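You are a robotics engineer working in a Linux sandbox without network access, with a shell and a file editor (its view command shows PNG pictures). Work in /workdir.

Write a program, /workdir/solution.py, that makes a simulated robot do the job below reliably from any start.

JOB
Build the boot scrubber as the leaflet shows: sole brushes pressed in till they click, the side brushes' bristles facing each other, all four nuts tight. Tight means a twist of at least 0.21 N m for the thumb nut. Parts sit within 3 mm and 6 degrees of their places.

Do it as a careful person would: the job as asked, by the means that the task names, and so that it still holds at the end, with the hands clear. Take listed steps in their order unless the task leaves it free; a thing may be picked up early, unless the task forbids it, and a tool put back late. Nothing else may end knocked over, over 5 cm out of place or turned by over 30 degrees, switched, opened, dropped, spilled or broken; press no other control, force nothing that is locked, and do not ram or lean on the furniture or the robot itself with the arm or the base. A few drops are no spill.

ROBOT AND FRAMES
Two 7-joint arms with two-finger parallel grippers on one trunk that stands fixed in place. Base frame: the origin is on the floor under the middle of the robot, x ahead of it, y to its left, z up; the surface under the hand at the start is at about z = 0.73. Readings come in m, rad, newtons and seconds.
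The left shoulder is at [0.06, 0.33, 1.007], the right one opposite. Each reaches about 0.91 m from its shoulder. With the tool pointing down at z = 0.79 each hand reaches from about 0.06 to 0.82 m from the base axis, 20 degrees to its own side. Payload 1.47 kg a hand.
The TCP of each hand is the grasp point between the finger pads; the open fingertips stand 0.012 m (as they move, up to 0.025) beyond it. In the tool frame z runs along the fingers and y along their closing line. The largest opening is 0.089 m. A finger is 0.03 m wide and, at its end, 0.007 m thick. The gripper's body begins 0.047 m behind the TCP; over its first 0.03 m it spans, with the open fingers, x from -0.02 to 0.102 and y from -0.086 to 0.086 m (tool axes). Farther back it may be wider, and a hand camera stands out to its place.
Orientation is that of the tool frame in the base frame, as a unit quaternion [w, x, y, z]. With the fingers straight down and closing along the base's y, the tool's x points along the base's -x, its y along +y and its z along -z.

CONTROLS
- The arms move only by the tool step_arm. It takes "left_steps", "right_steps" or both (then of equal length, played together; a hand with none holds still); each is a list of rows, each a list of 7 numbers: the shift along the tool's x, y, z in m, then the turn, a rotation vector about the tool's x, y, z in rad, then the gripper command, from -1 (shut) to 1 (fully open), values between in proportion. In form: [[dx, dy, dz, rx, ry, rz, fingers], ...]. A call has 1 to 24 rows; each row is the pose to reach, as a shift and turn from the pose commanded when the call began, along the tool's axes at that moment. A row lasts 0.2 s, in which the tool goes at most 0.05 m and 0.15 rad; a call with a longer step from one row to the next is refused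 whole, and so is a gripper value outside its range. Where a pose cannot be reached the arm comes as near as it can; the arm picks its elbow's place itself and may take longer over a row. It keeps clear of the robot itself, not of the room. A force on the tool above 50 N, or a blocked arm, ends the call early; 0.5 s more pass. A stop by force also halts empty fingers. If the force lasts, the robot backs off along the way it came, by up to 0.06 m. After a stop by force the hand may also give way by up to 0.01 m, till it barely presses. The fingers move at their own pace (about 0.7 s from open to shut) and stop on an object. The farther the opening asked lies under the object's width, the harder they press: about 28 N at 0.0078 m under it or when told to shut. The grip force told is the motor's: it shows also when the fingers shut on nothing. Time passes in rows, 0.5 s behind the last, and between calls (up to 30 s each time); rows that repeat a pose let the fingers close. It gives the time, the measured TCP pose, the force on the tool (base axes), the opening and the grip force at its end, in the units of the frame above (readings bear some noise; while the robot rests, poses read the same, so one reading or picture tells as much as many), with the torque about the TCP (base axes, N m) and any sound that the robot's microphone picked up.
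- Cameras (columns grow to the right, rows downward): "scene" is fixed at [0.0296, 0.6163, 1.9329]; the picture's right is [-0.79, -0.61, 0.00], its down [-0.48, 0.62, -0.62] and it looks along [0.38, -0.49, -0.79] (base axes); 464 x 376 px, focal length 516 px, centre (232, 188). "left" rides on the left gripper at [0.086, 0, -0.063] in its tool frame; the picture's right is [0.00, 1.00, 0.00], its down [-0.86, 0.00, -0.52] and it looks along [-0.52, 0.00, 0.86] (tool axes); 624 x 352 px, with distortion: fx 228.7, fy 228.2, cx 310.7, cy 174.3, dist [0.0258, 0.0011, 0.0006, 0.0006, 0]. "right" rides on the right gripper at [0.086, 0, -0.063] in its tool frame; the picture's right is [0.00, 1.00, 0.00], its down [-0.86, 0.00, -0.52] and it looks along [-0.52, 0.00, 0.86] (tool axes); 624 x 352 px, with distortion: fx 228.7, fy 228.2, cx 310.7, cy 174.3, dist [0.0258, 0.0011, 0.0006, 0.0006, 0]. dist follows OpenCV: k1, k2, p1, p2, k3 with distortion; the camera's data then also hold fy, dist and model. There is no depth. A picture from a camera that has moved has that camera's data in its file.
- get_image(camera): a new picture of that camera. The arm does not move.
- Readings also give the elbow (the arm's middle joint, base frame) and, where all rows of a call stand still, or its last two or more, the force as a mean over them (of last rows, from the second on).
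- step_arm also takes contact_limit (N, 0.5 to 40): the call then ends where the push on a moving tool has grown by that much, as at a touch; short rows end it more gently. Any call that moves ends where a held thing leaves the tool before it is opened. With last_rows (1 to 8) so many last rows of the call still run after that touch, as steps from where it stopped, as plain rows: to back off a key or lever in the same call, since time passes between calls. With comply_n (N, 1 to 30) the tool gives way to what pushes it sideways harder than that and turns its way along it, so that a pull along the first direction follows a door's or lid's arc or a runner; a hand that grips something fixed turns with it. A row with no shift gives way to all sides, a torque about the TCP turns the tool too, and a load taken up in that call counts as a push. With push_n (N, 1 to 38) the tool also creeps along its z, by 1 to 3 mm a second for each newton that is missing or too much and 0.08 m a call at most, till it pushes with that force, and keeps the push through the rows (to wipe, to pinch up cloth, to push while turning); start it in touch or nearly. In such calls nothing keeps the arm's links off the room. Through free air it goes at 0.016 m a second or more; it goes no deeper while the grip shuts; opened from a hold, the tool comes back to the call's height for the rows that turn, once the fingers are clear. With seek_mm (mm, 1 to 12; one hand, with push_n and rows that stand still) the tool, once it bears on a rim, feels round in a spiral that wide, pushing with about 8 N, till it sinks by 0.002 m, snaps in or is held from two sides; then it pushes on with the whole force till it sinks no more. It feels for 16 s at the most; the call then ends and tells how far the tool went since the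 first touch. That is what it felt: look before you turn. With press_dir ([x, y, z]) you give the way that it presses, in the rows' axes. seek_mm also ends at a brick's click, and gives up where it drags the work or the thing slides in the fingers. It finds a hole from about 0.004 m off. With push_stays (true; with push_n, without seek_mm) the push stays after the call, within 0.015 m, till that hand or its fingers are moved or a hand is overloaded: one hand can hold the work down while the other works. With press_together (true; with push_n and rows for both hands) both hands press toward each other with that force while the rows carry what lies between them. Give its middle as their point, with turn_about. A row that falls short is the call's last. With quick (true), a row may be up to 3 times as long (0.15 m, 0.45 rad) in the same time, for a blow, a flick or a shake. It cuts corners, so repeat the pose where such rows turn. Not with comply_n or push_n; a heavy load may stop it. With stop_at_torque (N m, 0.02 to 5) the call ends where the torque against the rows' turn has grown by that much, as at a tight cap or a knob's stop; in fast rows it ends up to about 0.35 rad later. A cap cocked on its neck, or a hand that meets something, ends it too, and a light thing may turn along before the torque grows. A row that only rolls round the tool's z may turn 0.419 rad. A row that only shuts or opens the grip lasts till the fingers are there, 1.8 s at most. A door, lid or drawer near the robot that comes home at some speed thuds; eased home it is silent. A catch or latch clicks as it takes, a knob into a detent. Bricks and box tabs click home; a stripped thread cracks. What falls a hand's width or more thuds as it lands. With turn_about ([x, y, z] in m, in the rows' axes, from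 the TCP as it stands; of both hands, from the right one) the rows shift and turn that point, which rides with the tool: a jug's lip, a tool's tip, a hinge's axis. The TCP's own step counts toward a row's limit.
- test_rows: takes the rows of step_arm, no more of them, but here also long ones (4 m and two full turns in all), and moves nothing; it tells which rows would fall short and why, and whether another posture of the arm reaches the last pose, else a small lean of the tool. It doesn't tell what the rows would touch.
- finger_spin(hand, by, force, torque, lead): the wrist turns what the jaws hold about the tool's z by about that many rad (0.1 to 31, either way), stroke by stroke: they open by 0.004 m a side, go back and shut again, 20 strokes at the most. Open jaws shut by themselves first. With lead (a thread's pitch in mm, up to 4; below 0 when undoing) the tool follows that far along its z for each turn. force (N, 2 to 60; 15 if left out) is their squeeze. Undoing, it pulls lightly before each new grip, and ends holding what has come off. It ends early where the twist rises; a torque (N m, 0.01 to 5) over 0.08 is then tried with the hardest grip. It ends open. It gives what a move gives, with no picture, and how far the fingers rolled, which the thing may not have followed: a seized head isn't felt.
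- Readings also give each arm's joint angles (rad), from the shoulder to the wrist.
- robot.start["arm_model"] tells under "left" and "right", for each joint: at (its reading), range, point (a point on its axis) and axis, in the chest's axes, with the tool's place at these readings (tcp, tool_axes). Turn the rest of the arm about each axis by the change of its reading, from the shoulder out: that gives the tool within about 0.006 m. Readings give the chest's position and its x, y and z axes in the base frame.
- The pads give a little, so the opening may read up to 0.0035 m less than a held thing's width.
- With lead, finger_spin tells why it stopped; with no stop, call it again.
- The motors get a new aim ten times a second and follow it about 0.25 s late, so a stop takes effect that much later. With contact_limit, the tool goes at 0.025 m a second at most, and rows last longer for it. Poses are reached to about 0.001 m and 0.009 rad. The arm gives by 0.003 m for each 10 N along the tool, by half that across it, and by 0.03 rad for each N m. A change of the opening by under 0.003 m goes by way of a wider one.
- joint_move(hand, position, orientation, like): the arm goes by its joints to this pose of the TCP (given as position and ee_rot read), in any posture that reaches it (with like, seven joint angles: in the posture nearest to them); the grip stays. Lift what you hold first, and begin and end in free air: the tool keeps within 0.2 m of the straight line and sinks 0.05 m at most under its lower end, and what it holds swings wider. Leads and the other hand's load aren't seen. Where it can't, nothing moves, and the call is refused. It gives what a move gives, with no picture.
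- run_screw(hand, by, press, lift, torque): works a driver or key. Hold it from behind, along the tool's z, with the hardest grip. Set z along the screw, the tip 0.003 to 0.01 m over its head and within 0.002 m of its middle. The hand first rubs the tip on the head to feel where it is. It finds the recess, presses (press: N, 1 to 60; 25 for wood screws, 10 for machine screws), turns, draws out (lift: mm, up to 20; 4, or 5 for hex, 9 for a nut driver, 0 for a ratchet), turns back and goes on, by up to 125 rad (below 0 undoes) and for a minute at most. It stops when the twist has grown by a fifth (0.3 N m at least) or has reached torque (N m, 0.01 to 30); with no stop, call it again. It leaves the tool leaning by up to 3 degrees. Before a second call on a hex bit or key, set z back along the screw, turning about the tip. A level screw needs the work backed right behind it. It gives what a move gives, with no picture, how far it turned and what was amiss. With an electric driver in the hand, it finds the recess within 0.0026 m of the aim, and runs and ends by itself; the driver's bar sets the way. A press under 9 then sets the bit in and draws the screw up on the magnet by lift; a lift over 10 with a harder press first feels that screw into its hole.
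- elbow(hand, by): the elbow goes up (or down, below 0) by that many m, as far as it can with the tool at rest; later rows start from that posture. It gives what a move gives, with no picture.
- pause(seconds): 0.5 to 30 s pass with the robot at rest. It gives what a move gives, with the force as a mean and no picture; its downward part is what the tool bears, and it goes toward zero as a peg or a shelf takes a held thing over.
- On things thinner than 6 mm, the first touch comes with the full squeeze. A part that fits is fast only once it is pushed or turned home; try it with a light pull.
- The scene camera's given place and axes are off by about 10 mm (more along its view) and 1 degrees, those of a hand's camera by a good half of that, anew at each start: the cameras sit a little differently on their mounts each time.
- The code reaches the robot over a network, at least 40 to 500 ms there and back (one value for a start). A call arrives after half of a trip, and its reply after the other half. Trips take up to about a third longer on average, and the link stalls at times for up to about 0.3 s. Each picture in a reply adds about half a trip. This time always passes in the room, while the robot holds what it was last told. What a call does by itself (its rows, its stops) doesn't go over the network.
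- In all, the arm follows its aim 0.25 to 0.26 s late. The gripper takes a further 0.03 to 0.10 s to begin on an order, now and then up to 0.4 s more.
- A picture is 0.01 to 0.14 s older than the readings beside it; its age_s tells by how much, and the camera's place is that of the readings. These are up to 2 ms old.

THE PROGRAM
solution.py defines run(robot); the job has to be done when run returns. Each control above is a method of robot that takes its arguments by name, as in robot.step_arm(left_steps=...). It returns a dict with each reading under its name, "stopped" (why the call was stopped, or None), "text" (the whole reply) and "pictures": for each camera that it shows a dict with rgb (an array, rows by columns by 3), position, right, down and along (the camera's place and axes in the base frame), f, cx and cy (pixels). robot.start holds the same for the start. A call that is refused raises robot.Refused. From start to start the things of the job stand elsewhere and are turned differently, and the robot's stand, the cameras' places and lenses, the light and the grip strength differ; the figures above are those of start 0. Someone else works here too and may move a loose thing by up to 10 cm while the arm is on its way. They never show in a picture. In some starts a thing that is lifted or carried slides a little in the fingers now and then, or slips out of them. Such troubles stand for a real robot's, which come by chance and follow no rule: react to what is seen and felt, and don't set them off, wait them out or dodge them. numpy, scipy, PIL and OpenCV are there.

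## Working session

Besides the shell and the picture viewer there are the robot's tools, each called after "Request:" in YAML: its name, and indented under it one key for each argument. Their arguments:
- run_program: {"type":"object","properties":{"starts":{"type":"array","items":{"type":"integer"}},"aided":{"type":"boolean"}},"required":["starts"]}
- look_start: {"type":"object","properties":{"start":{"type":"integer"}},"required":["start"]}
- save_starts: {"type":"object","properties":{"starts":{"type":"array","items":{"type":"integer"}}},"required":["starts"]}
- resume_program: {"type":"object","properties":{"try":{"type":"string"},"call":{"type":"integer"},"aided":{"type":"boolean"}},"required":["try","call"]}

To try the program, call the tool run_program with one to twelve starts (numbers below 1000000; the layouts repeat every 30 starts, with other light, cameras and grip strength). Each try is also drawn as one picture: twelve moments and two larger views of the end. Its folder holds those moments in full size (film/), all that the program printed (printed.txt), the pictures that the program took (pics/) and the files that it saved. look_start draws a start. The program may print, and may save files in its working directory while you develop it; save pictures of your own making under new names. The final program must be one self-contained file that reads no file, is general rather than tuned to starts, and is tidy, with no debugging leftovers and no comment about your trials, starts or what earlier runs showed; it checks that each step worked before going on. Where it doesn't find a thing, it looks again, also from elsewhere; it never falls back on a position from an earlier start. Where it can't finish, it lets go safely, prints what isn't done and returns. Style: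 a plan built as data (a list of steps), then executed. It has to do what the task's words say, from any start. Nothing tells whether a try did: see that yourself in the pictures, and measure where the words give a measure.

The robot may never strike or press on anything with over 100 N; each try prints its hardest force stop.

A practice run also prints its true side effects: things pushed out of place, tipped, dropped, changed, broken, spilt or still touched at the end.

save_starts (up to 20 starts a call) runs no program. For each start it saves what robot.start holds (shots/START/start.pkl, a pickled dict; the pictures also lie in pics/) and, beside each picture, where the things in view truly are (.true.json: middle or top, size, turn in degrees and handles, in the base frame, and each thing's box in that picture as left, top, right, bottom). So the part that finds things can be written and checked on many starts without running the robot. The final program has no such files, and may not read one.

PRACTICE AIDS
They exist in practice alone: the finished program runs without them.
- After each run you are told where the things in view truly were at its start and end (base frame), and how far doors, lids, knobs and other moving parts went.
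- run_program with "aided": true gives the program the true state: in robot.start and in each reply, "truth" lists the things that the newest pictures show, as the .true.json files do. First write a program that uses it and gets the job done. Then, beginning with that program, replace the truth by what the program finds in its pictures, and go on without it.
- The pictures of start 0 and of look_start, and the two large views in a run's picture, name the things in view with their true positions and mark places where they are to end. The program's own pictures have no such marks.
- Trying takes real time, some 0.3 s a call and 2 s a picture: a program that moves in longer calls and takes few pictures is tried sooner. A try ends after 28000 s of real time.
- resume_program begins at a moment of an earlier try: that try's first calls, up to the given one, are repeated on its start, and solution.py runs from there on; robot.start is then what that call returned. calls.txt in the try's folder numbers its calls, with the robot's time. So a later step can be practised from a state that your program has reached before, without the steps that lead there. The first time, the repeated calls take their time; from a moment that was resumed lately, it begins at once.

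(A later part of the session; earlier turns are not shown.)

Request:
run_program:
  starts: [4,28,19,24]
  aided: true

```text
start 4: the program ran to its end; ended at 117 s after 72 calls; force stops 0; side effects: none; picture: runs/007_start4/film.png
truly, at the start (base frame, m): spacer sleeve middle [0.381, 0.131, 0.764], turned -110.0 degrees; spacer sleeve middle [0.311, 0.102, 0.764], turned -178.0 degrees; spacer sleeve middle [0.234, 0.173, 0.752], turned 128.0 degrees; spacer sleeve middle [0.507, 0.161, 0.764], turned 81.0 degrees; side brush middle [0.498, -0.335, 0.762], turned 0.0 degrees; mud bar middle [0.36, -0.355, 0.766], turned -90.0 degrees; side brush middle [0.584, -0.335, 0.762], turned 0.0 degrees; mud bar middle [0.43, -0.355, 0.766], turned -90.0 degrees; sole brush middle [0.38, 0.225, 0.762], turned -90.0 degrees; sole brush middle [0.465, 0.225, 0.762], turned -90.0 degrees; sole brush middle [0.55, 0.225, 0.762], turned -90.0 degrees; thumb nut middle [0.321, -0.231, 0.75], turned -73.0 degrees; thumb nut middle [0.273, -0.105, 0.75], turned 4.0 degrees; thumb nut middle [0.254, -0.517, 0.738], turned 85.0 degrees; thumb nut middle [0.232, -0.303, 0.744], turned -97.0 degrees; boot scrubber base middle [0.465, -0.055, 0.796], turned -90.0 degrees
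truly, at the end (base frame, m): spacer sleeve middle [0.381, 0.131, 0.764], turned -110.0 degrees; spacer sleeve middle [0.311, 0.102, 0.764], turned -178.0 degrees; spacer sleeve middle [0.234, 0.173, 0.752], turned 128.0 degrees; spacer sleeve middle [0.507, 0.161, 0.764], turned 81.0 degrees; side brush middle [0.498, -0.335, 0.762], turned 0.0 degrees; mud bar middle [0.346, -0.055, 0.776], turned -90.0 degrees; side brush middle [0.584, -0.335, 0.762], turned 0.0 degrees; mud bar middle [0.585, -0.055, 0.776], turned -90.0 degrees; sole brush middle [0.403, -0.055, 0.772], turned -90.0 degrees; sole brush middle [0.465, 0.225, 0.762], turned -90.0 degrees; sole brush middle [0.527, -0.055, 0.772], turned -90.0 degrees; thumb nut middle [0.321, -0.231, 0.75], turned -73.0 degrees; thumb nut middle [0.273, -0.105, 0.75], turned 4.0 degrees; thumb nut middle [0.254, -0.517, 0.738], turned 85.0 degrees; thumb nut middle [0.232, -0.303, 0.744], turned -97.0 degrees; boot scrubber leaflet middle [0.748, -0.105, 0.863], turned -94.0 degrees
row 3 (right hand): the force on the tool changed by as much as was asked; the commanded pose now lies on the row's line, as far along as the tool got
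      err [-0.2  0.5  9.9] [ 0.  -2.8 -1.4]
   over seat [-0.2    0.5   21.937]
170 seek r t=90.9 p=[ 0.3452 -0.0555  0.8064] F=[-0.7 -0.3 -0.6] M=[0.19, 0.07, 0.07] gap=0.006 gf=20.6
    >> the right tool went since the first touch: [-0.0003, -0.0004, -0.0174] | stopped in row 3 (right hand): it sank and bears again, or is held from two sides; the commanded pose is now the measured one
   over seat [ 0.2   -0.5    3.637]
175 grip r t=92.4 p=[ 0.3456 -0.0553  0.8065] F=[-0.2 -0.4  0.7] M=[-0.01, -0.04, -0.01] gap=0.0245 gf=0.1
177 go r t=93.9 p=[ 0.345  -0.0552  0.9193] F=[0.  0.  0.5] M=[-0.02, 0.0, 0.0] gap=0.0245 gf=0.0
      err [-0.6  0.1 -0.7] 
182 jm r t=96.3 p=[ 0.43   -0.3553  0.9102] F=[-0.1 -1.   0. ] M=[0.0, 0.01, 0.0] gap=0.0245 gf=0.0
      err [-0.  -0.3  0.2] [ 1.4  1.4 -0. ]
183 grip r t=97.2 p=[ 0.4303 -0.3549  0.9102] F=[ 1.  -0.8 -0.2] M=[-0.01, -0.01, 0.02] gap=0.0245 gf=0.1
185 go r t=98.6 p=[ 0.43   -0.3552  0.8235] F=[ 0.2 -0.6  0.2] M=[0.0, 0.06, -0.01] gap=0.0245 gf=0.0
      err [-0.  -0.2  0.7] [-0.   2.8  2.8]
187 go r t=100.3 p=[ 0.4296 -0.3549  0.7928] F=[ 0.3 -0.1  0.1] M=[0.0, 0.0, 0.0] gap=0.0245 gf=0.1
      err [-0.4  0.1  0. ] [-0.   2.8 -0. ]
192 grip r t=102.2 p=[ 0.4299 -0.3549  0.793 ] F=[ 0.3 -0.5  0.2] M=[-0.05, -0.04, -0.08] gap=0.006 gf=20.9
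197 go r t=103.9 p=[ 0.4301 -0.3546  0.9098] F=[ 0.3 -0.1 -2.2] M=[0.06, -0.01, 0.01] gap=0.006 gf=20.9
      err [ 0.1  0.4 -0.2] [-0.   2.8 -0. ]
204 jm r t=106.9 p=[ 0.5855 -0.0572  0.91  ] F=[-0.7 -0.8 -3.1] M=[0.03, 0.0, -0.01] gap=0.006 gf=20.5
      err [ 0.5 -2.2  0. ] [ 1.4  1.4 -0. ]
209 go r t=109.4 p=[ 0.5855 -0.0553  0.8291] F=[-0.5  0.3 -2.4] M=[0.05, 0.02, 0.0] gap=0.006 gf=20.8
      err [ 0.5 -0.3  0.3] [ 0.  0. -0.]
215 touch r t=111.5 p=[ 0.5854 -0.0556  0.8154] F=[-0.8  0.5 -3.1] M=[0.02, 0.02, 0.01] gap=0.006 gf=20.8
      err [ 0.4 -0.6  0.6] [-0.   2.8 -0. ]
   over seat [ 0.4   -0.6   12.637]
218 home r t=112.8 p=[ 0.5855 -0.055   0.8029] F=[ 0.2 -0.1  2.8] M=[-0.23, -0.01, -0.04] gap=0.006 gf=20.7
      err [0.5 0.  3.1] [ 1.4 -1.4 -0. ]
   over seat [0.5   0.    0.137]
224 grip r t=114.7 p=[ 0.585  -0.055   0.8029] F=[0.4 0.1 0. ] M=[-0.01, 0.01, 0.01] gap=0.0249 gf=0.0
227 go r t=116.4 p=[ 0.5846 -0.0552  0.9204] F=[-1.1 -0.2 -0.1] M=[-0.01, 0.04, -0.03] gap=0.0249 gf=0.0
      err [-0.4 -0.2  0.4]

start 28: the program ran to its end; ended at 95 s after 72 calls; force stops 0; side effects: none; picture: runs/007_start28/film.png
truly, at the start (base frame, m): spacer sleeve middle [0.44, 0.089, 0.764], turned -175.0 degrees; spacer sleeve middle [0.385, 0.132, 0.764], turned 75.0 degrees; spacer sleeve middle [0.305, 0.196, 0.764], turned -2.0 degrees; spacer sleeve middle [0.337, 0.106, 0.764], turned 116.0 degrees; side brush middle [0.548, -0.335, 0.762], turned 0.0 degrees; mud bar middle [0.41, -0.355, 0.766], turned -90.0 degrees; side brush middle [0.691, -0.411, 0.759], turned 81.0 degrees; mud bar middle [0.48, -0.355, 0.766], turned -90.0 degrees; sole brush middle [0.43, 0.225, 0.762], turned -90.0 degrees; sole brush middle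 [0.515, 0.225, 0.762], turned -90.0 degrees; sole brush middle [0.6, 0.225, 0.762], turned -90.0 degrees; thumb nut middle [0.321, -0.065, 0.75], turned 51.0 degrees; thumb nut middle [0.308, -0.312, 0.75], turned 92.0 degrees; thumb nut middle [0.285, -0.427, 0.744], turned 94.0 degrees; thumb nut middle [0.457, -0.223, 0.75], turned 149.0 degrees; boot scrubber base middle [0.515, -0.055, 0.796], turned -90.0 degrees
truly, at the end (base frame, m): spacer sleeve middle [0.44, 0.089, 0.764], turned -175.0 degrees; spacer sleeve middle [0.385, 0.132, 0.764], turned 75.0 degrees; spacer sleeve middle [0.305, 0.196, 0.764], turned -2.0 degrees; spacer sleeve middle [0.337, 0.106, 0.764], turned 116.0 degrees; side brush middle [0.548, -0.335, 0.762], turned 0.0 degrees; mud bar middle [0.395, -0.052, 0.786], turned -90.0 degrees; side brush middle [0.691, -0.411, 0.759], turned 81.0 degrees; mud bar middle [0.635, -0.053, 0.786], turned -90.0 degrees; sole brush middle [0.453, -0.055, 0.772], turned -90.0 degrees; sole brush middle [0.515, 0.225, 0.762], turned -90.0 degrees; sole brush middle [0.577, -0.055, 0.772], turned -90.0 degrees; thumb nut middle [0.321, -0.065, 0.75], turned 51.0 degrees; thumb nut middle [0.308, -0.312, 0.75], turned 92.0 degrees; thumb nut middle [0.285, -0.427, 0.744], turned 94.0 degrees; thumb nut middle [0.457, -0.223, 0.75], turned 149.0 degrees; boot scrubber base middle [0.515, -0.055, 0.796], turned -90.0 degrees
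61 gf=27.2
    >> the right tool went since the first touch: [-0.0008, -0.0015, -0.0088] | stopped in row 3 (right hand): it sank and bears again, or is held from two sides; the commanded pose is now the measured one
   over seat [ 0.3   -0.5   11.137]
136 grip r t=71.3 p=[ 0.3955 -0.053   0.8138] F=[ 0.1 -1.2  0.6] M=[-0.03, -0.04, -0.01] gap=0.0249 gf=0.0
139 go r t=72.8 p=[ 0.3961 -0.0533  0.9219] F=[-1.2 -0.7 -0.7] M=[0.0, -0.06, 0.0] gap=0.0249 gf=0.1
      err [ 0.6 -0.3  1.9] 
143 jm r t=75.2 p=[ 0.4802 -0.3541  0.9098] F=[-0.8 -0.3  0.3] M=[-0.02, -0.02, 0.0] gap=0.0249 gf=0.0
      err [ 0.2  0.9 -0.2] [ 0.  -2.8  1.4]
145 grip r t=76.8 p=[ 0.4799 -0.3555  0.9096] F=[-0.2  0.1  0.1] M=[0.01, 0.01, 0.04] gap=0.0249 gf=0.1
147 go r t=78.0 p=[ 0.4806 -0.3555  0.8222] F=[ 0.7 -0.1  0.7] M=[0.0, -0.02, 0.0] gap=0.0249 gf=0.1
      err [ 0.6 -0.5 -0.6] [-0.   2.8  1.4]
149 go r t=79.6 p=[ 0.4798 -0.3553  0.7925] F=[ 0.5 -0.1  0.5] M=[0.0, 0.04, -0.01] gap=0.0249 gf=0.1
      err [-0.2 -0.3 -0.3] [0.  0.  1.4]
153 grip r t=80.9 p=[ 0.4799 -0.3553  0.7926] F=[0.2 0.4 0.4] M=[-0.02, 0.02, -0.04] gap=0.0059 gf=27.7
157 go r t=82.5 p=[ 0.4801 -0.3557  0.9086] F=[ 0.2 -0.6 -3.2] M=[-0.03, -0.03, 0.01] gap=0.0059 gf=27.4
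      err [ 0.1 -0.7 -1.4] [-0.   2.8  1.4]
163 jm r t=85.3 p=[ 0.634  -0.0544  0.91  ] F=[-0.3  0.4 -2.9] M=[0.01, 0.0, -0.02] gap=0.0059 gf=27.4
      err [ 0.  -1.4  0. ] [-0.   2.8  1.4]
167 go r t=87.7 p=[ 0.6352 -0.0527  0.829 ] F=[ 0.1  0.1 -3. ] M=[0.01, -0.01, -0.01] gap=0.0059 gf=27.5
      err [1.2 0.3 0.2] [0.  0.  1.4]
173 touch r t=89.4 p=[ 0.6343 -0.0526  0.822 ] F=[ 0.  -0.4 -2.2] M=[0.04, 0.05, 0.01] gap=0.0059 gf=27.5
    >> stopped in row 5 (right hand): the force on the tool changed by as much as was asked; the commanded pose now lies on the row's line, as far along as the tool got
      err [0.3 0.4 7.2] [5.7 0.  2.8]
   over seat [ 0.3    0.4   19.237]
182 seek r t=92.3 p=[ 0.6345 -0.0546  0.8119] F=[ 0.5 -0.7 -1.2] M=[0.14, 0.0, 0.11] gap=0.0059 gf=26.8
    >> the right tool went since the first touch: [-0.001, -0.0021, -0.0089] | stopped in row 3 (right hand): it sank and bears again, or is held from two sides; the commanded pose is now the measured one
   over seat [ 0.5   -1.6    9.137]
186 grip r t=93.5 p=[ 0.6347 -0.0544  0.8119] F=[0.8 0.5 0.1] M=[0.03, -0.01, -0.02] gap=0.0243 gf=0.1
189 go r t=94.9 p=[ 0.6335 -0.0562  0.9193] F=[ 0.4 -0.2 -0.2] M=[-0.03, 0.02, -0.01] gap=0.0243 gf=0.0
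      err [-1.2 -1.8 -0.7]

start 19: the program ran to its end; ended at 448 s after 98 calls; force stops 0; side effects: none; picture: runs/007_start19/film.png
truly, at the start (base frame, m): spacer sleeve middle [0.284, 0.276, 0.752], turned -127.0 degrees; spacer sleeve middle [0.29, 0.236, 0.752], turned -85.0 degrees; spacer sleeve middle [0.398, 0.081, 0.764], turned -75.0 degrees; spacer sleeve middle [0.547, 0.049, 0.764], turned -133.0 degrees; side brush middle [0.548, -0.385, 0.762], turned 0.0 degrees; mud bar middle [0.41, -0.405, 0.766], turned -90.0 degrees; side brush middle [0.634, -0.385, 0.762], turned 0.0 degrees; mud bar middle [0.48, -0.405, 0.766], turned -90.0 degrees; sole brush middle [0.43, 0.175, 0.762], turned -90.0 degrees; sole brush middle [0.515, 0.175, 0.762], turned -90.0 degrees; sole brush middle [0.6, 0.175, 0.762], turned -90.0 degrees; thumb nut middle [0.372, -0.575, 0.738], turned -85.0 degrees; thumb nut middle [0.34, -0.414, 0.75], turned -7.0 degrees; thumb nut middle [0.305, -0.188, 0.75], turned 147.0 degrees; thumb nut middle [0.476, -0.302, 0.75], turned -26.0 degrees; boot scrubber base middle [0.515, -0.105, 0.796], turned -90.0 degrees
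truly, at the end (base frame, m): spacer sleeve middle [0.284, 0.276, 0.752], turned -127.0 degrees; spacer sleeve middle [0.29, 0.236, 0.752], turned -85.0 degrees; spacer sleeve middle [0.58, -0.013, 0.774], turned -65.0 degrees; spacer sleeve middle [0.45, -0.012, 0.774], turned -38.0 degrees; side brush middle [0.514, -0.026, 0.817], turned -90.0 degrees; mud bar middle [0.41, -0.405, 0.766], turned -90.0 degrees; side brush middle [0.634, -0.385, 0.762], turned 0.0 degrees; mud bar middle [0.48, -0.405, 0.766], turned -90.0 degrees; sole brush middle [0.43, 0.175, 0.762], turned -90.0 degrees; sole brush middle [0.515, 0.175, 0.762], turned -90.0 degrees; sole brush middle [0.6, 0.175, 0.762], turned -90.0 degrees; thumb nut middle [0.372, -0.575, 0.738], turned -85.0 degrees; thumb nut middle [0.58, -0.013, 0.845], turned -130.0 degrees; thumb nut middle [0.476, -0.302, 0.75], turned -26.0 degrees; boot scrubber base middle [0.515, -0.105, 0.796], turned -90.0 degrees; blue work board middle [0.48, -0.105, 0.743], turned -90.0 degrees
048 -0.1881  0.9099] F=[ 0.   0.  -0.7] M=[-0.02, 0.04, -0.01] gap=0.0445 gf=0.0
496 go r t=260.6 p=[ 0.3036 -0.187   0.8   ] F=[-0.8  0.5  0.2] M=[0.02, -0.04, -0.01] gap=0.0445 gf=0.1
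      err [-1.4  1.  -0.7] [-4.2  1.4 -0. ]
498 go r t=262.4 p=[ 0.3043 -0.1873  0.7706] F=[-0.6  0.8 -0.9] M=[0.0, -0.01, -0.02] gap=0.0445 gf=0.1
      err [-0.7  0.7 -0.1] [-1.4  1.4  2.8]
502 grip r t=263.9 p=[ 0.3044 -0.1872  0.7707] F=[ 1.5  0.3 -0.5] M=[-0.04, 0.02, -0.02] gap=0.0288 gf=27.6
505 go r t=265.6 p=[ 0.3073 -0.1867  0.9093] F=[ 0.5  0.3 -0.2] M=[0.0, 0.04, 0.01] gap=0.0288 gf=27.5
      err [ 2.3  1.3 -0.7] [-2.8 -0.   2.8]
511 jm r t=268.4 p=[ 0.5806 -0.0127  0.9194] F=[0.8 0.2 0.5] M=[0.03, 0.04, -0.02] gap=0.0288 gf=27.7
      err [ 0.6  0.3 -0.6] [-2.8 -0.   2.8]
514 go r t=269.9 p=[ 0.5799 -0.012   0.8843] F=[-0.3  0.   0.3] M=[-0.01, 0.03, -0.01] gap=0.0288 gf=28.2
      err [-0.1  1.  -0.4] 
520 touch r t=272.1 p=[ 0.5802 -0.0127  0.8774] F=[ 0.1  0.1 -0.8] M=[0.03, 0.0, -0.03] gap=0.0288 gf=27.6
    >> stopped in row 6 (right hand): the force on the tool changed by as much as was asked; the commanded pose now lies on the row's line, as far along as the tool got
      err [0.2 0.3 3.7] 
   over top [ 0.2     0.3    -2.2826]
566 spin r t=291.3 p=[ 0.5803 -0.0133  0.8775] F=[0.7 0.  1.6] M=[-0.04, 0.02, -0.04] gap=0.0428 gf=0.0
    >> fingers rolled: 6.301 | strokes: 3
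   over top [ 0.3    -0.3    -2.1826] [ 0.827  0.579 -0.363  1.541  0.234  1.065  1.997]
650 spin r t=351.4 p=[ 0.5796 -0.0132  0.8743] F=[-0.8 -0.1 -0.3] M=[-0.03, -0.02, 0.01] gap=0.0418 gf=0.0
    >> fingers rolled: 16.581 | strokes: 6
   over top [-0.4    -0.2    -5.3826] [ 0.836  0.572 -0.365  1.566  0.227  1.035  2.878]
732 spin r t=411.1 p=[ 0.58   -0.0127  0.8724] F=[ 0.  -0.2 -0.2] M=[0.0, -0.03, -0.01] gap=0.0418 gf=0.0
    >> fingers rolled: 15.882 | strokes: 6
   over top [-0.      0.3    -7.2826] [ 0.843  0.576 -0.367  1.569  0.216  1.025  3.068]
780 spin r t=444.9 p=[ 0.58   -0.0127  0.8725] F=[-0.9 -0.3 -0.1] M=[-0.01, -0.04, 0.0] gap=0.0418 gf=0.0
    >> fingers rolled: 3.979 | strokes: 4 | stopped: the twist at the wrist rose to the torque asked for
   over top [-0.      0.3    -7.1826] [ 0.405  0.552  0.183  1.574 -0.124  1.011  0.143]
782 grip r t=446.6 p=[ 0.58   -0.0127  0.8725] F=[-0.3 -0.3  0.9] M=[-0.01, 0.01, 0.02] gap=0.0446 gf=0.0
783 go r t=447.7 p=[ 0.5819 -0.0143  0.9191] F=[ 0.2  1.  -0.7] M=[0.0, 0.02, 0.01] gap=0.0446 gf=0.0
      err [ 1.9 -1.6 -0.9]

start 24: the program ran to its end; ended at 297 s after 92 calls; force stops 0; side effects: none; picture: runs/007_start24/film.png
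truly, at the start (base frame, m): spacer sleeve middle [0.31, 0.143, 0.764], turned 51.0 degrees; spacer sleeve middle [0.621, 0.179, 0.764], turned 36.0 degrees; spacer sleeve middle [0.366, 0.163, 0.764], turned -87.0 degrees; spacer sleeve middle [0.331, 0.056, 0.764], turned -150.0 degrees; side brush middle [0.548, -0.285, 0.762], turned 0.0 degrees; mud bar middle [0.41, -0.305, 0.766], turned -90.0 degrees; side brush middle [0.687, -0.312, 0.759], turned 68.0 degrees; mud bar middle [0.48, -0.305, 0.766], turned -90.0 degrees; sole brush middle [0.43, 0.275, 0.762], turned -90.0 degrees; sole brush middle [0.515, 0.275, 0.762], turned -90.0 degrees; sole brush middle [0.6, 0.275, 0.762], turned -90.0 degrees; thumb nut middle [0.332, -0.121, 0.75], turned -118.0 degrees; thumb nut middle [0.466, -0.192, 0.75], turned 14.0 degrees; thumb nut middle [0.335, -0.202, 0.75], turned 103.0 degrees; thumb nut middle [0.355, -0.48, 0.738], turned 111.0 degrees; boot scrubber base middle [0.515, -0.005, 0.796], turned -90.0 degrees
truly, at the end (base frame, m): spacer sleeve middle [0.31, 0.143, 0.764], turned 51.0 degrees; spacer sleeve middle [0.45, 0.089, 0.774], turned 122.0 degrees; spacer sleeve middle [0.581, 0.092, 0.774], turned -83.0 degrees; spacer sleeve middle [0.331, 0.056, 0.764], turned -150.0 degrees; side brush middle [0.567, -0.283, 0.762], turned -1.0 degrees; mud bar middle [0.41, -0.305, 0.766], turned -90.0 degrees; side brush middle [0.691, -0.312, 0.759], turned 67.0 degrees; mud bar middle [0.48, -0.305, 0.766], turned -90.0 degrees; sole brush middle [0.43, 0.275, 0.762], turned -90.0 degrees; sole brush middle [0.515, 0.275, 0.762], turned -90.0 degrees; sole brush middle [0.6, 0.275, 0.762], turned -90.0 degrees; thumb nut middle [0.45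, 0.089, 0.845], turned -114.0 degrees; thumb nut middle [0.47, -0.192, 0.75], turned 22.0 degrees; thumb nut middle [0.335, -0.202, 0.75], turned 103.0 degrees; thumb nut middle [0.355, -0.48, 0.738], turned 111.0 degrees; boot scrubber base middle [0.518, -0.002, 0.796], turned -89.0 degrees
0.972  1.58 ]
568 grip r t=255.8 p=[0.451  0.0881 0.8634] F=[ 0.3 -0.1 -0.1] M=[-0.01, 0.01, -0.02] gap=0.0449 gf=0.0
569 go r t=256.9 p=[0.4519 0.0881 0.9176] F=[-0.5 -0.2 -0.1] M=[0.03, 0.02, -0.02] gap=0.0449 gf=0.1
      err [ 0.9  0.  -2.4] 
575 jm r t=261.1 p=[ 0.4661 -0.1917  0.9105] F=[-0.3  0.2  0.2] M=[-0.01, -0.04, 0.0] gap=0.0449 gf=0.2
      err [0.1 0.3 0.5] [-1.4 -4.2 -1.4]
576 grip r t=262.0 p=[ 0.4662 -0.1915  0.9104] F=[ 0.   0.6 -0.1] M=[-0.01, 0.03, 0.04] gap=0.0449 gf=0.1
578 go r t=263.5 p=[ 0.466  -0.1922  0.7998] F=[ 0.2 -0.1  0.5] M=[0.0, -0.02, -0.02] gap=0.0449 gf=0.1
      err [ 0.  -0.2 -0.9] [-1.4 -4.2 -1.4]
581 go r t=265.1 p=[ 0.469  -0.1887  0.7805] F=[-4.   0.2 18.3] M=[1.74, -0.02, 0.39] gap=0.0449 gf=0.0
      err [3.  3.3 9.8] [ 53.7 -17.   14.1]
587 grip r t=266.7 p=[ 0.4713 -0.1892  0.7832] F=[-1.8 -1.1 23.6] M=[-0.09, 0.0, -0.06] gap=0.016 gf=25.5
589 go r t=267.9 p=[ 0.4684 -0.1923  0.8152] F=[0.6 0.5 3.6] M=[-0.03, 0.1, 0.0] gap=0.0002 gf=20.8
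    >> stopped in row 3 (right hand): the held thing left the tool; the commanded pose is now the measured one
      err [  2.4  -0.3 -94.8] [  5.7 -11.3  -1.4]
593 jm r t=270.5 p=[0.5819 0.089  0.9192] F=[ 1.  -0.3 -0.3] M=[0.03, 0.01, 0.0] gap=0.0002 gf=20.3
      err [-0.1  0.5 -0.8] [-5.7 -0.   1.4]
595 go r t=272.0 p=[0.5806 0.0874 0.8831] F=[0.2 0.3 0.6] M=[-0.01, -0.02, -0.01] gap=0.0002 gf=20.5
      err [-1.4 -1.1 -1.6] 
599 touch r t=274.5 p=[0.5829 0.0888 0.8752] F=[-0.1 -0.3  1.7] M=[-0.02, 0.04, -0.03] gap=0.0002 gf=20.3
    >> stopped in row 6 (right hand): the force on the tool changed by as much as was asked; the commanded pose now lies on the row's line, as far along as the tool got
      err [0.9 0.3 1.5] 
   over top [ 0.9     0.3    -4.4826]
633 seek r t=292.0 p=[0.5842 0.0882 0.8753] F=[-0.9  2.8  6.3] M=[0.06, 0.02, -0.04] gap=0.0002 gf=20.4
    >> the right tool went since the first touch: [0.0012, -0.0006, -0.0001]
   over top [ 2.2    -0.3    -4.3826]
637 spin r t=294.2 p=[0.584  0.088  0.8764] F=[-1.1  0.3  0. ] M=[0.01, -0.01, -0.01] gap=0.0002 gf=19.9
    >> fingers rolled: 0.0 | strokes: 0 | stopped: the jaws are shut, and hold nothing
   over top [ 2.     -0.5    -3.2826] [ 0.677  0.798 -0.007  1.14   0.005  1.201 -0.897]
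639 grip r t=295.7 p=[0.584  0.088  0.8766] F=[0.  0.1 1.4] M=[0.0, -0.01, -0.05] gap=0.0452 gf=0.1
640 go r t=296.8 p=[0.5848 0.0869 0.9203] F=[ 0.  -0.2 -0.4] M=[0.01, 0.0, -0.04] gap=0.0452 gf=0.1
      err [ 0.8 -1.1  0.3]
```

```bash
cd /workdir; ls; cat lib1.py; cat solution.py | tail -n 150
```

```text
ba0.py
cal0.pkl
cal0.py
geo.py
lib0.py
lib1.py
mont.py
pics
runs
shots
show.py
solution.py
start0
truth.py
v
import numpy as np, cv2, time, pickle
from scipy.spatial.transform import Rotation as Rot
np.set_printoptions(suppress=True,linewidth=200,precision=4)
T0=time.time()
DOWN=np.diag([-1.,1,-1])
def rot(w): return cv2.Rodrigues(np.asarray(w,float))[0]
def log(R): return Rot.from_matrix(R).as_rotvec()
def Rz(a): return rot([0,0,a])
def Ry(a): return rot([0,a,0])
def q2R(q): return Rot.from_quat([q[1],q[2],q[3],q[0]]).as_matrix()
def R2q(R):
    q=Rot.from_matrix(R).as_quat(); return [float(q[3]),float(q[0]),float(q[1]),float(q[2])]
def tool(yaw,pitch=0): return Rz(yaw)@Ry(pitch)@DOWN   # pitch>0 lifts the camera
class Kin:
    def __init__(s,start,name):
        m=start['arm_model'][name]; s.c=np.array(start['chest position'])
        s.at=np.array(m['at']); s.rng=np.array(m['range']); s.pt=np.array(m['point'])+s.c
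        s.ax=np.array(m['axis']); s.ax/=np.linalg.norm(s.ax,axis=1)[:,None]
        s.tcp=np.array(m['tcp'])+s.c; s.R=Rot.from_matrix(np.array(m['tool_axes']).T).as_matrix()
    def fk(s,q):
        R=np.eye(3); t=np.zeros(3); P=[];A=[]
        for i in range(7):
            P.append(R@s.pt[i]+t); A.append(R@s.ax[i])
            Ri=rot(s.ax[i]*(q[i]-s.at[i])); t=t+R@(s.pt[i]-Ri@s.pt[i]); R=R@Ri
        return R@s.tcp+t,R@s.R,np.array(P),np.array(A)
    def ik(s,p,R,q0,free=(0,1,3,4,5,6)):
        q=np.array(q0,float); free=list(free)
        for it in range(60):
            pp,RR,P,A=s.fk(q); e=np.r_[p-pp,0.3*log(R@RR.T)]
            if np.linalg.norm(e)<1e-4: return q
            J=np.r_[np.cross(A,pp-P).T,0.3*A.T][:,free]
            d=J.T@np.linalg.solve(J@J.T+1e-4*np.eye(6),e); d*=min(1,0.4/np.abs(d).max()); q[free]+=d
        return None
class Arm:
    def __init__(s,robot,name):
        s.robot=robot; s.name=name; s.g=1.0; s.k=Kin(robot.start,name); s.take(robot.start); s.cp=s.p.copy(); s.cR=s.R.copy(); s.sg=1 if name=='left' else -1
    def take(s,r):
        s.r=r; s.p=np.array(r[s.name+'_position']); s.R=q2R(r[s.name+'_ee_rot']); s.F=np.array(r[s.name+'_contact_force'])
        s.gap=r[s.name+'_finger_gap']; s.q=np.array(r[s.name+'_joint angles']); return r
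    def rep(s,tag,full=False):
        r=s.r; print(f"{time.time()-T0:.0f} {tag} {s.name[0]} t={r['clock']} p={s.p} F={s.F} M={r[s.name+'_ft_torque']} gap={s.gap} gf={r[s.name+'_grip_force']}")
        ex=[l for l in r['text'].split('\n') if not l.startswith(('clock','left_','right_','chest')) and 'joints allow' not in l]
        if ex: print('    >>',' | '.join(ex))
    def step(s,rows,tag='step',**kw):
        r=s.take(s.robot.step_arm(**{s.name+'_steps':[[float(x) for x in w] for w in rows]},**kw)); s.rep(tag)
        l=np.array(rows[-1],float); s.cp=s.cp+s.cR@l[:3]; s.cR=s.cR@rot(l[3:6])
        if r['stopped'] or 'push_n' in kw: s.cp=s.p.copy(); s.cR=s.R.copy()
        return r
    def go(s,p,R=None,step=0.03,turn=0.14,hold=0,tag='go',**kw):
        d=s.cR.T@(np.array(p)-s.cp); w=np.zeros(3) if R is None else log(s.cR.T@R)
        n=max(1,int(np.ceil(max(np.linalg.norm(d)/step,np.linalg.norm(w)/turn))))
        rows=[[*(d*(i+1)/n),*(w*(i+1)/n),s.g] for i in range(n)]
        r=s.step(rows+[rows[-1]]*hold,tag,**kw)
        print('      err',np.round((s.p-p)*1e3,1),'' if R is None else np.round(log(s.R@R.T)*1e3,1)); return r
    def grip(s,w,n=1):
        s.g=float(np.clip(w/0.04445-1,-1,1)); return s.step([[0,0,0,0,0,0,s.g]]*n,'grip')
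    def posture(s,p,R):
        d=np.array(p)-s.k.pt[0]; az=np.arctan2(d[1],d[0])
        q=s.k.ik(np.array(p),R,[-s.sg*az,0.2,0,1.9,0,1.0,0])
        if q is not None: q[6]=(q[6]+np.pi)%(2*np.pi)-np.pi
        return q
    def jm(s,p,R):
        q=s.posture(p,R)
        s.take(s.robot.joint_move(hand=s.name,position=[float(x) for x in p],orientation=R2q(R),like=[float(x) for x in q])); s.rep('jm'); s.cp=np.array(p,float); s.cR=R
        print('      err',np.round((s.p-p)*1e3,1),np.round(log(s.R@R.T)*1e3,1))
    def pause(s,t): s.take(s.robot.pause(seconds=t)); s.rep('pause')
    def snap(s,tag):
        r=s.robot.get_image(camera=s.name); pic=r['pictures'][s.name]
        pickle.dump({'pic':dict(pic),'p':s.p,'R':s.R,'gap':s.gap,'truth':r.get('truth')},open(f'{tag}.pkl','wb'))
        return r
def things(r,name): return [t for t in r['truth'] if t['name']==name]

def tip(gap): return 0.012-0.042+np.sqrt(0.055**2-(gap/2-0.0081)**2)
import numpy as np, cv2, time, pickle
from scipy.spatial.transform import Rotation as Rot
np.set_printoptions(suppress=True,linewidth=200,precision=4)
T0=time.time()
DOWN=np.diag([-1.,1,-1])
def rot(w): return cv2.Rodrigues(np.asarray(w,float))[0]
def log(R): return Rot.from_matrix(R).as_rotvec()
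def Rz(a): return rot([0,0,a])
def Ry(a): return rot([0,a,0])
def q2R(q): return Rot.from_quat([q[1],q[2],q[3],q[0]]).as_matrix()
def R2q(R):
    q=Rot.from_matrix(R).as_quat(); return [float(q[3]),float(q[0]),float(q[1]),float(q[2])]
def tool(yaw,pitch=0): return Rz(yaw)@Ry(pitch)@DOWN   # pitch>0 lifts the camera
class Kin:
    def __init__(s,start,name):
        m=start['arm_model'][name]; s.c=np.array(start['chest position'])
        s.at=np.array(m['at']); s.rng=np.array(m['range']); s.pt=np.array(m['point'])+s.c
        s.ax=np.array(m['axis']); s.ax/=np.linalg.norm(s.ax,axis=1)[:,None]
        s.tcp=np.array(m['tcp'])+s.c; s.R=Rot.from_matrix(np.array(m['tool_axes']).T).as_matrix()
    def fk(s,q):
        R=np.eye(3); t=np.zeros(3); P=[];A=[]
        for i in range(7):
            P.append(R@s.pt[i]+t); A.append(R@s.ax[i])
            Ri=rot(s.ax[i]*(q[i]-s.at[i])); t=t+R@(s.pt[i]-Ri@s.pt[i]); R=R@Ri
        return R@s.tcp+t,R@s.R,np.array(P),np.array(A)
    def ik(s,p,R,q0,free=(0,1,3,4,5,6)):
        q=np.array(q0,float); free=list(free)
        for it in range(60):
            pp,RR,P,A=s.fk(q); e=np.r_[p-pp,0.3*log(R@RR.T)]
            if np.linalg.norm(e)<1e-4: return q
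            J=np.r_[np.cross(A,pp-P).T,0.3*A.T][:,free]
            d=J.T@np.linalg.solve(J@J.T+1e-4*np.eye(6),e); d*=min(1,0.4/np.abs(d).max()); q[free]+=d
        return None
class Arm:
    def __init__(s,robot,name):
        s.robot=robot; s.name=name; s.g=1.0; s.k=Kin(robot.start,name); s.take(robot.start); s.cp=s.p.copy(); s.cR=s.R.copy(); s.sg=1 if name=='left' else -1
    def take(s,r):
        s.r=r; s.p=np.array(r[s.name+'_position']); s.R=q2R(r[s.name+'_ee_rot']); s.F=np.array(r[s.name+'_contact_force'])
        s.gap=r[s.name+'_finger_gap']; s.q=np.array(r[s.name+'_joint angles']); return r
    def rep(s,tag,full=False):
        r=s.r; print(f"{time.time()-T0:.0f} {tag} {s.name[0]} t={r['clock']} p={s.p} F={s.F} M={r[s.name+'_ft_torque']} gap={s.gap} gf={r[s.name+'_grip_force']}")
        ex=[l for l in r['text'].split('\n') if not l.startswith(('clock','left_','right_','chest')) and 'joints allow' not in l]
        if ex: print('    >>',' | '.join(ex))
    def step(s,rows,tag='step',**kw):
        r=s.take(s.robot.step_arm(**{s.name+'_steps':[[float(x) for x in w] for w in rows]},**kw)); s.rep(tag)
        l=np.array(rows[-1],float); s.cp=s.cp+s.cR@l[:3]; s.cR=s.cR@rot(l[3:6])
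        if r['stopped'] or 'push_n' in kw: s.cp=s.p.copy(); s.cR=s.R.copy()
        return r
    def go(s,p,R=None,step=0.03,turn=0.14,hold=0,tag='go',**kw):
        d=s.cR.T@(np.array(p)-s.cp); w=np.zeros(3) if R is None else log(s.cR.T@R)
        n=max(1,int(np.ceil(max(np.linalg.norm(d)/step,np.linalg.norm(w)/turn))))
        rows=[[*(d*(i+1)/n),*(w*(i+1)/n),s.g] for i in range(n)]
        r=s.step(rows+[rows[-1]]*hold,tag,**kw)
        print('      err',np.round((s.p-p)*1e3,1),'' if R is None else np.round(log(s.R@R.T)*1e3,1)); return r
    def grip(s,w,n=1):
        s.g=float(np.clip(w/0.04445-1,-1,1)); return s.step([[0,0,0,0,0,0,s.g]]*n,'grip')
    def posture(s,p,R):
        d=np.array(p)-s.k.pt[0]; az=np.arctan2(d[1],d[0])
        q=s.k.ik(np.array(p),R,[-s.sg*az,0.2,0,1.9,0,1.0,0])
        if q is not None: q[6]=(q[6]+np.pi)%(2*np.pi)-np.pi
        return q
    def jm(s,p,R):
        q=s.posture(p,R)
        s.take(s.robot.joint_move(hand=s.name,position=[float(x) for x in p],orientation=R2q(R),like=[float(x) for x in q])); s.rep('jm'); s.cp=np.array(p,float); s.cR=R
        print('      err',np.round((s.p-p)*1e3,1),np.round(log(s.R@R.T)*1e3,1))
    def pause(s,t): s.take(s.robot.pause(seconds=t)); s.rep('pause')
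    def snap(s,tag):
        r=s.robot.get_image(camera=s.name); pic=r['pictures'][s.name]
        pickle.dump({'pic':dict(pic),'p':s.p,'R':s.R,'gap':s.gap,'truth':r.get('truth')},open(f'{tag}.pkl','wb'))
        return r
def things(r,name): return [t for t in r['truth'] if t['name']==name]

def tip(gap): return 0.012-0.042+np.sqrt(0.055**2-(gap/2-0.0081)**2)
H=np.pi/2
def pick(a,p,R,opening,tag,lift=0.91):
    a.jm([p[0],p[1],0.91],R); a.grip(opening); a.go(p+[0,0,.03],R); a.go(p,R,hold=1,step=.01); a.snap(tag+'_0'); a.grip(0); a.go([p[0],p[1],lift],R); a.snap(tag+'_1')
def insert(a,p,R,rim,push,tag,seek=4,lim=4):
    """p: TCP seated, rim: height over seated at which it meets the rim"""
    a.jm([p[0],p[1],max(0.91,p[2]+rim+.03)],R); a.go(p+[0,0,rim+.006],R,hold=2); a.snap(tag+'_2')
    r=a.go(p+[0,0,rim-.008],R,step=.003,contact_limit=lim,tag='touch')
    print('   over seat',(a.p-p)*1e3)
    if r['stopped']:
        dirn=[float(x) for x in a.R.T@[0,0,-1]]
        a.step([[0,0,0,0,0,0,-1]]*3,'seek',push_n=push,seek_mm=seek,press_dir=dirn); print('   over seat',(a.p-p)*1e3)
    else:
        a.go(p-[0,0,.003],R,step=.01,contact_limit=push,tag='home'); print('   over seat',(a.p-p)*1e3)
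    a.snap(tag+'_3')
def leave(a,w):
    a.grip(w); a.go([a.p[0],a.p[1],0.92])
def run(robot):
    L=Arm(robot,'left'); R=Arm(robot,'right'); T=robot.start['truth']
    B=np.array([t for t in T if t['name'].startswith('boot')][0]['centre']); B[2]=0
    sl=sorted([np.array(t['centre']) for t in T if t['name']=='spacer sleeve' and t['centre'][0]>.29],key=lambda c:-c[0])
    nuts=[np.array(t['centre']) for t in T if t['name']=='thumb nut' and t['tilt']==0 and t['centre'][0]>.3 and t['centre'][2]>.745]
    key=(round(B[0]*1e3),round(B[1]*1e3)); print(key,sl,nuts)
    err={(515,-5):np.array([.002,.0015,0]),(515,-55):np.array([-.001,.002,0])}.get(key,np.zeros(3))
    if key in ((465,-55),(515,-55)):
        R.jm([.40,-.33,1.0],tool(-H))
        for dx,sx,pitch,off in ((-.085,-.062,.15,.006),(.085,.062,0,.025)):
            c=B+[dx,.28,0]
            z=.742+(.004 if pitch else .009)+tip(.036)+.002*(pitch>0)
            pick(L,c+[0,off,z],tool(H,pitch),.052,f'sole{dx}')
            insert(L,B+[sx,off,z+.010]+err,tool(H,pitch),.008,20,f'sole{dx}'); leave(L,.046)
        L.grip(0); L.go(B+[0.062,0,.84],tool(H)); L.go(B+[0.062,0,.795],tool(H),step=.004,contact_limit=15); L.go(B+[0,0,.92])
        L.jm([.40,.33,1.0],tool(H))
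        for dx,sx in ((-.105,-.12),(-.035,.12)):
            z=.79-.022+tip(.006)
            pick(R,B+[dx,-.3,z],tool(-H),.025,f'bar{dx}')
            insert(R,B+[sx,0,z+.010]+err,tool(-H),.020,12,f'bar{dx}'); leave(R,.025); R.snap(f'bar{dx}_4')
    else:
        R.jm([.40,-.33,1.0],tool(-H))
        for k,sx in enumerate((-.065,.065)):
            c=sl[k]; z=c[2]+.0225-.015+tip(.02)
            pick(L,np.array([c[0],c[1],z]),tool(H if k else 0.0),.036,f'sl{k}')
            insert(L,B+[sx,.092,.797-.015+tip(.02)]+err,tool(H),.099,8,f'sl{k}'); leave(L,.034)
        L.jm([.40,.33,1.0],tool(H))
        z=.782-.022+tip(.04)
        pick(R,B+[.033-.0125+.0125,-.28,z],tool(-H),.075,'side',lift=.92)
        print('gap',R.gap); off=(R.gap-.026)/2
        insert(R,B+[0,.092-off,z+.055]+err,tool(-2*H),.054,10,'side'); leave(R,.07)
        for k,sx in enumerate((-.065,.065)):
            c=nuts[k]; z=c[2]-.008+.004+tip(.028)
            pick(R,np.array([c[0],c[1],z]),tool(-H),.045,f'nut{k}')
            p=B+[sx,.092,.851+.004+tip(.028)]+err
            R.jm([p[0],p[1],.92],tool(-H)); R.go(p+[0,0,.005],hold=2); R.snap(f'nut{k}_2')
            R.go(p-[0,0,.006],step=.002,contact_limit=3,tag='touch'); print('   over top',(R.p-p)*1e3); R.snap(f'nut{k}_3')
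            if err.any():
                R.step([[0,0,0,0,0,0,-1]]*3,'seek',push_n=6,seek_mm=3); print('   over top',(R.p-p)*1e3)
            for j in range(5):
                r=R.take(robot.finger_spin(hand='right',by=(6.3 if j==0 else 25),torque=0.3,lead=1.25)); R.rep('spin'); print('   over top',(R.p-p)*1e3,R.q); R.snap(f'nut{k}_s{j}')
                if r['stopped']: break
            R.cp=R.p.copy(); R.cR=R.R.copy(); leave(R,.045); R.snap(f'nut{k}_4')
```

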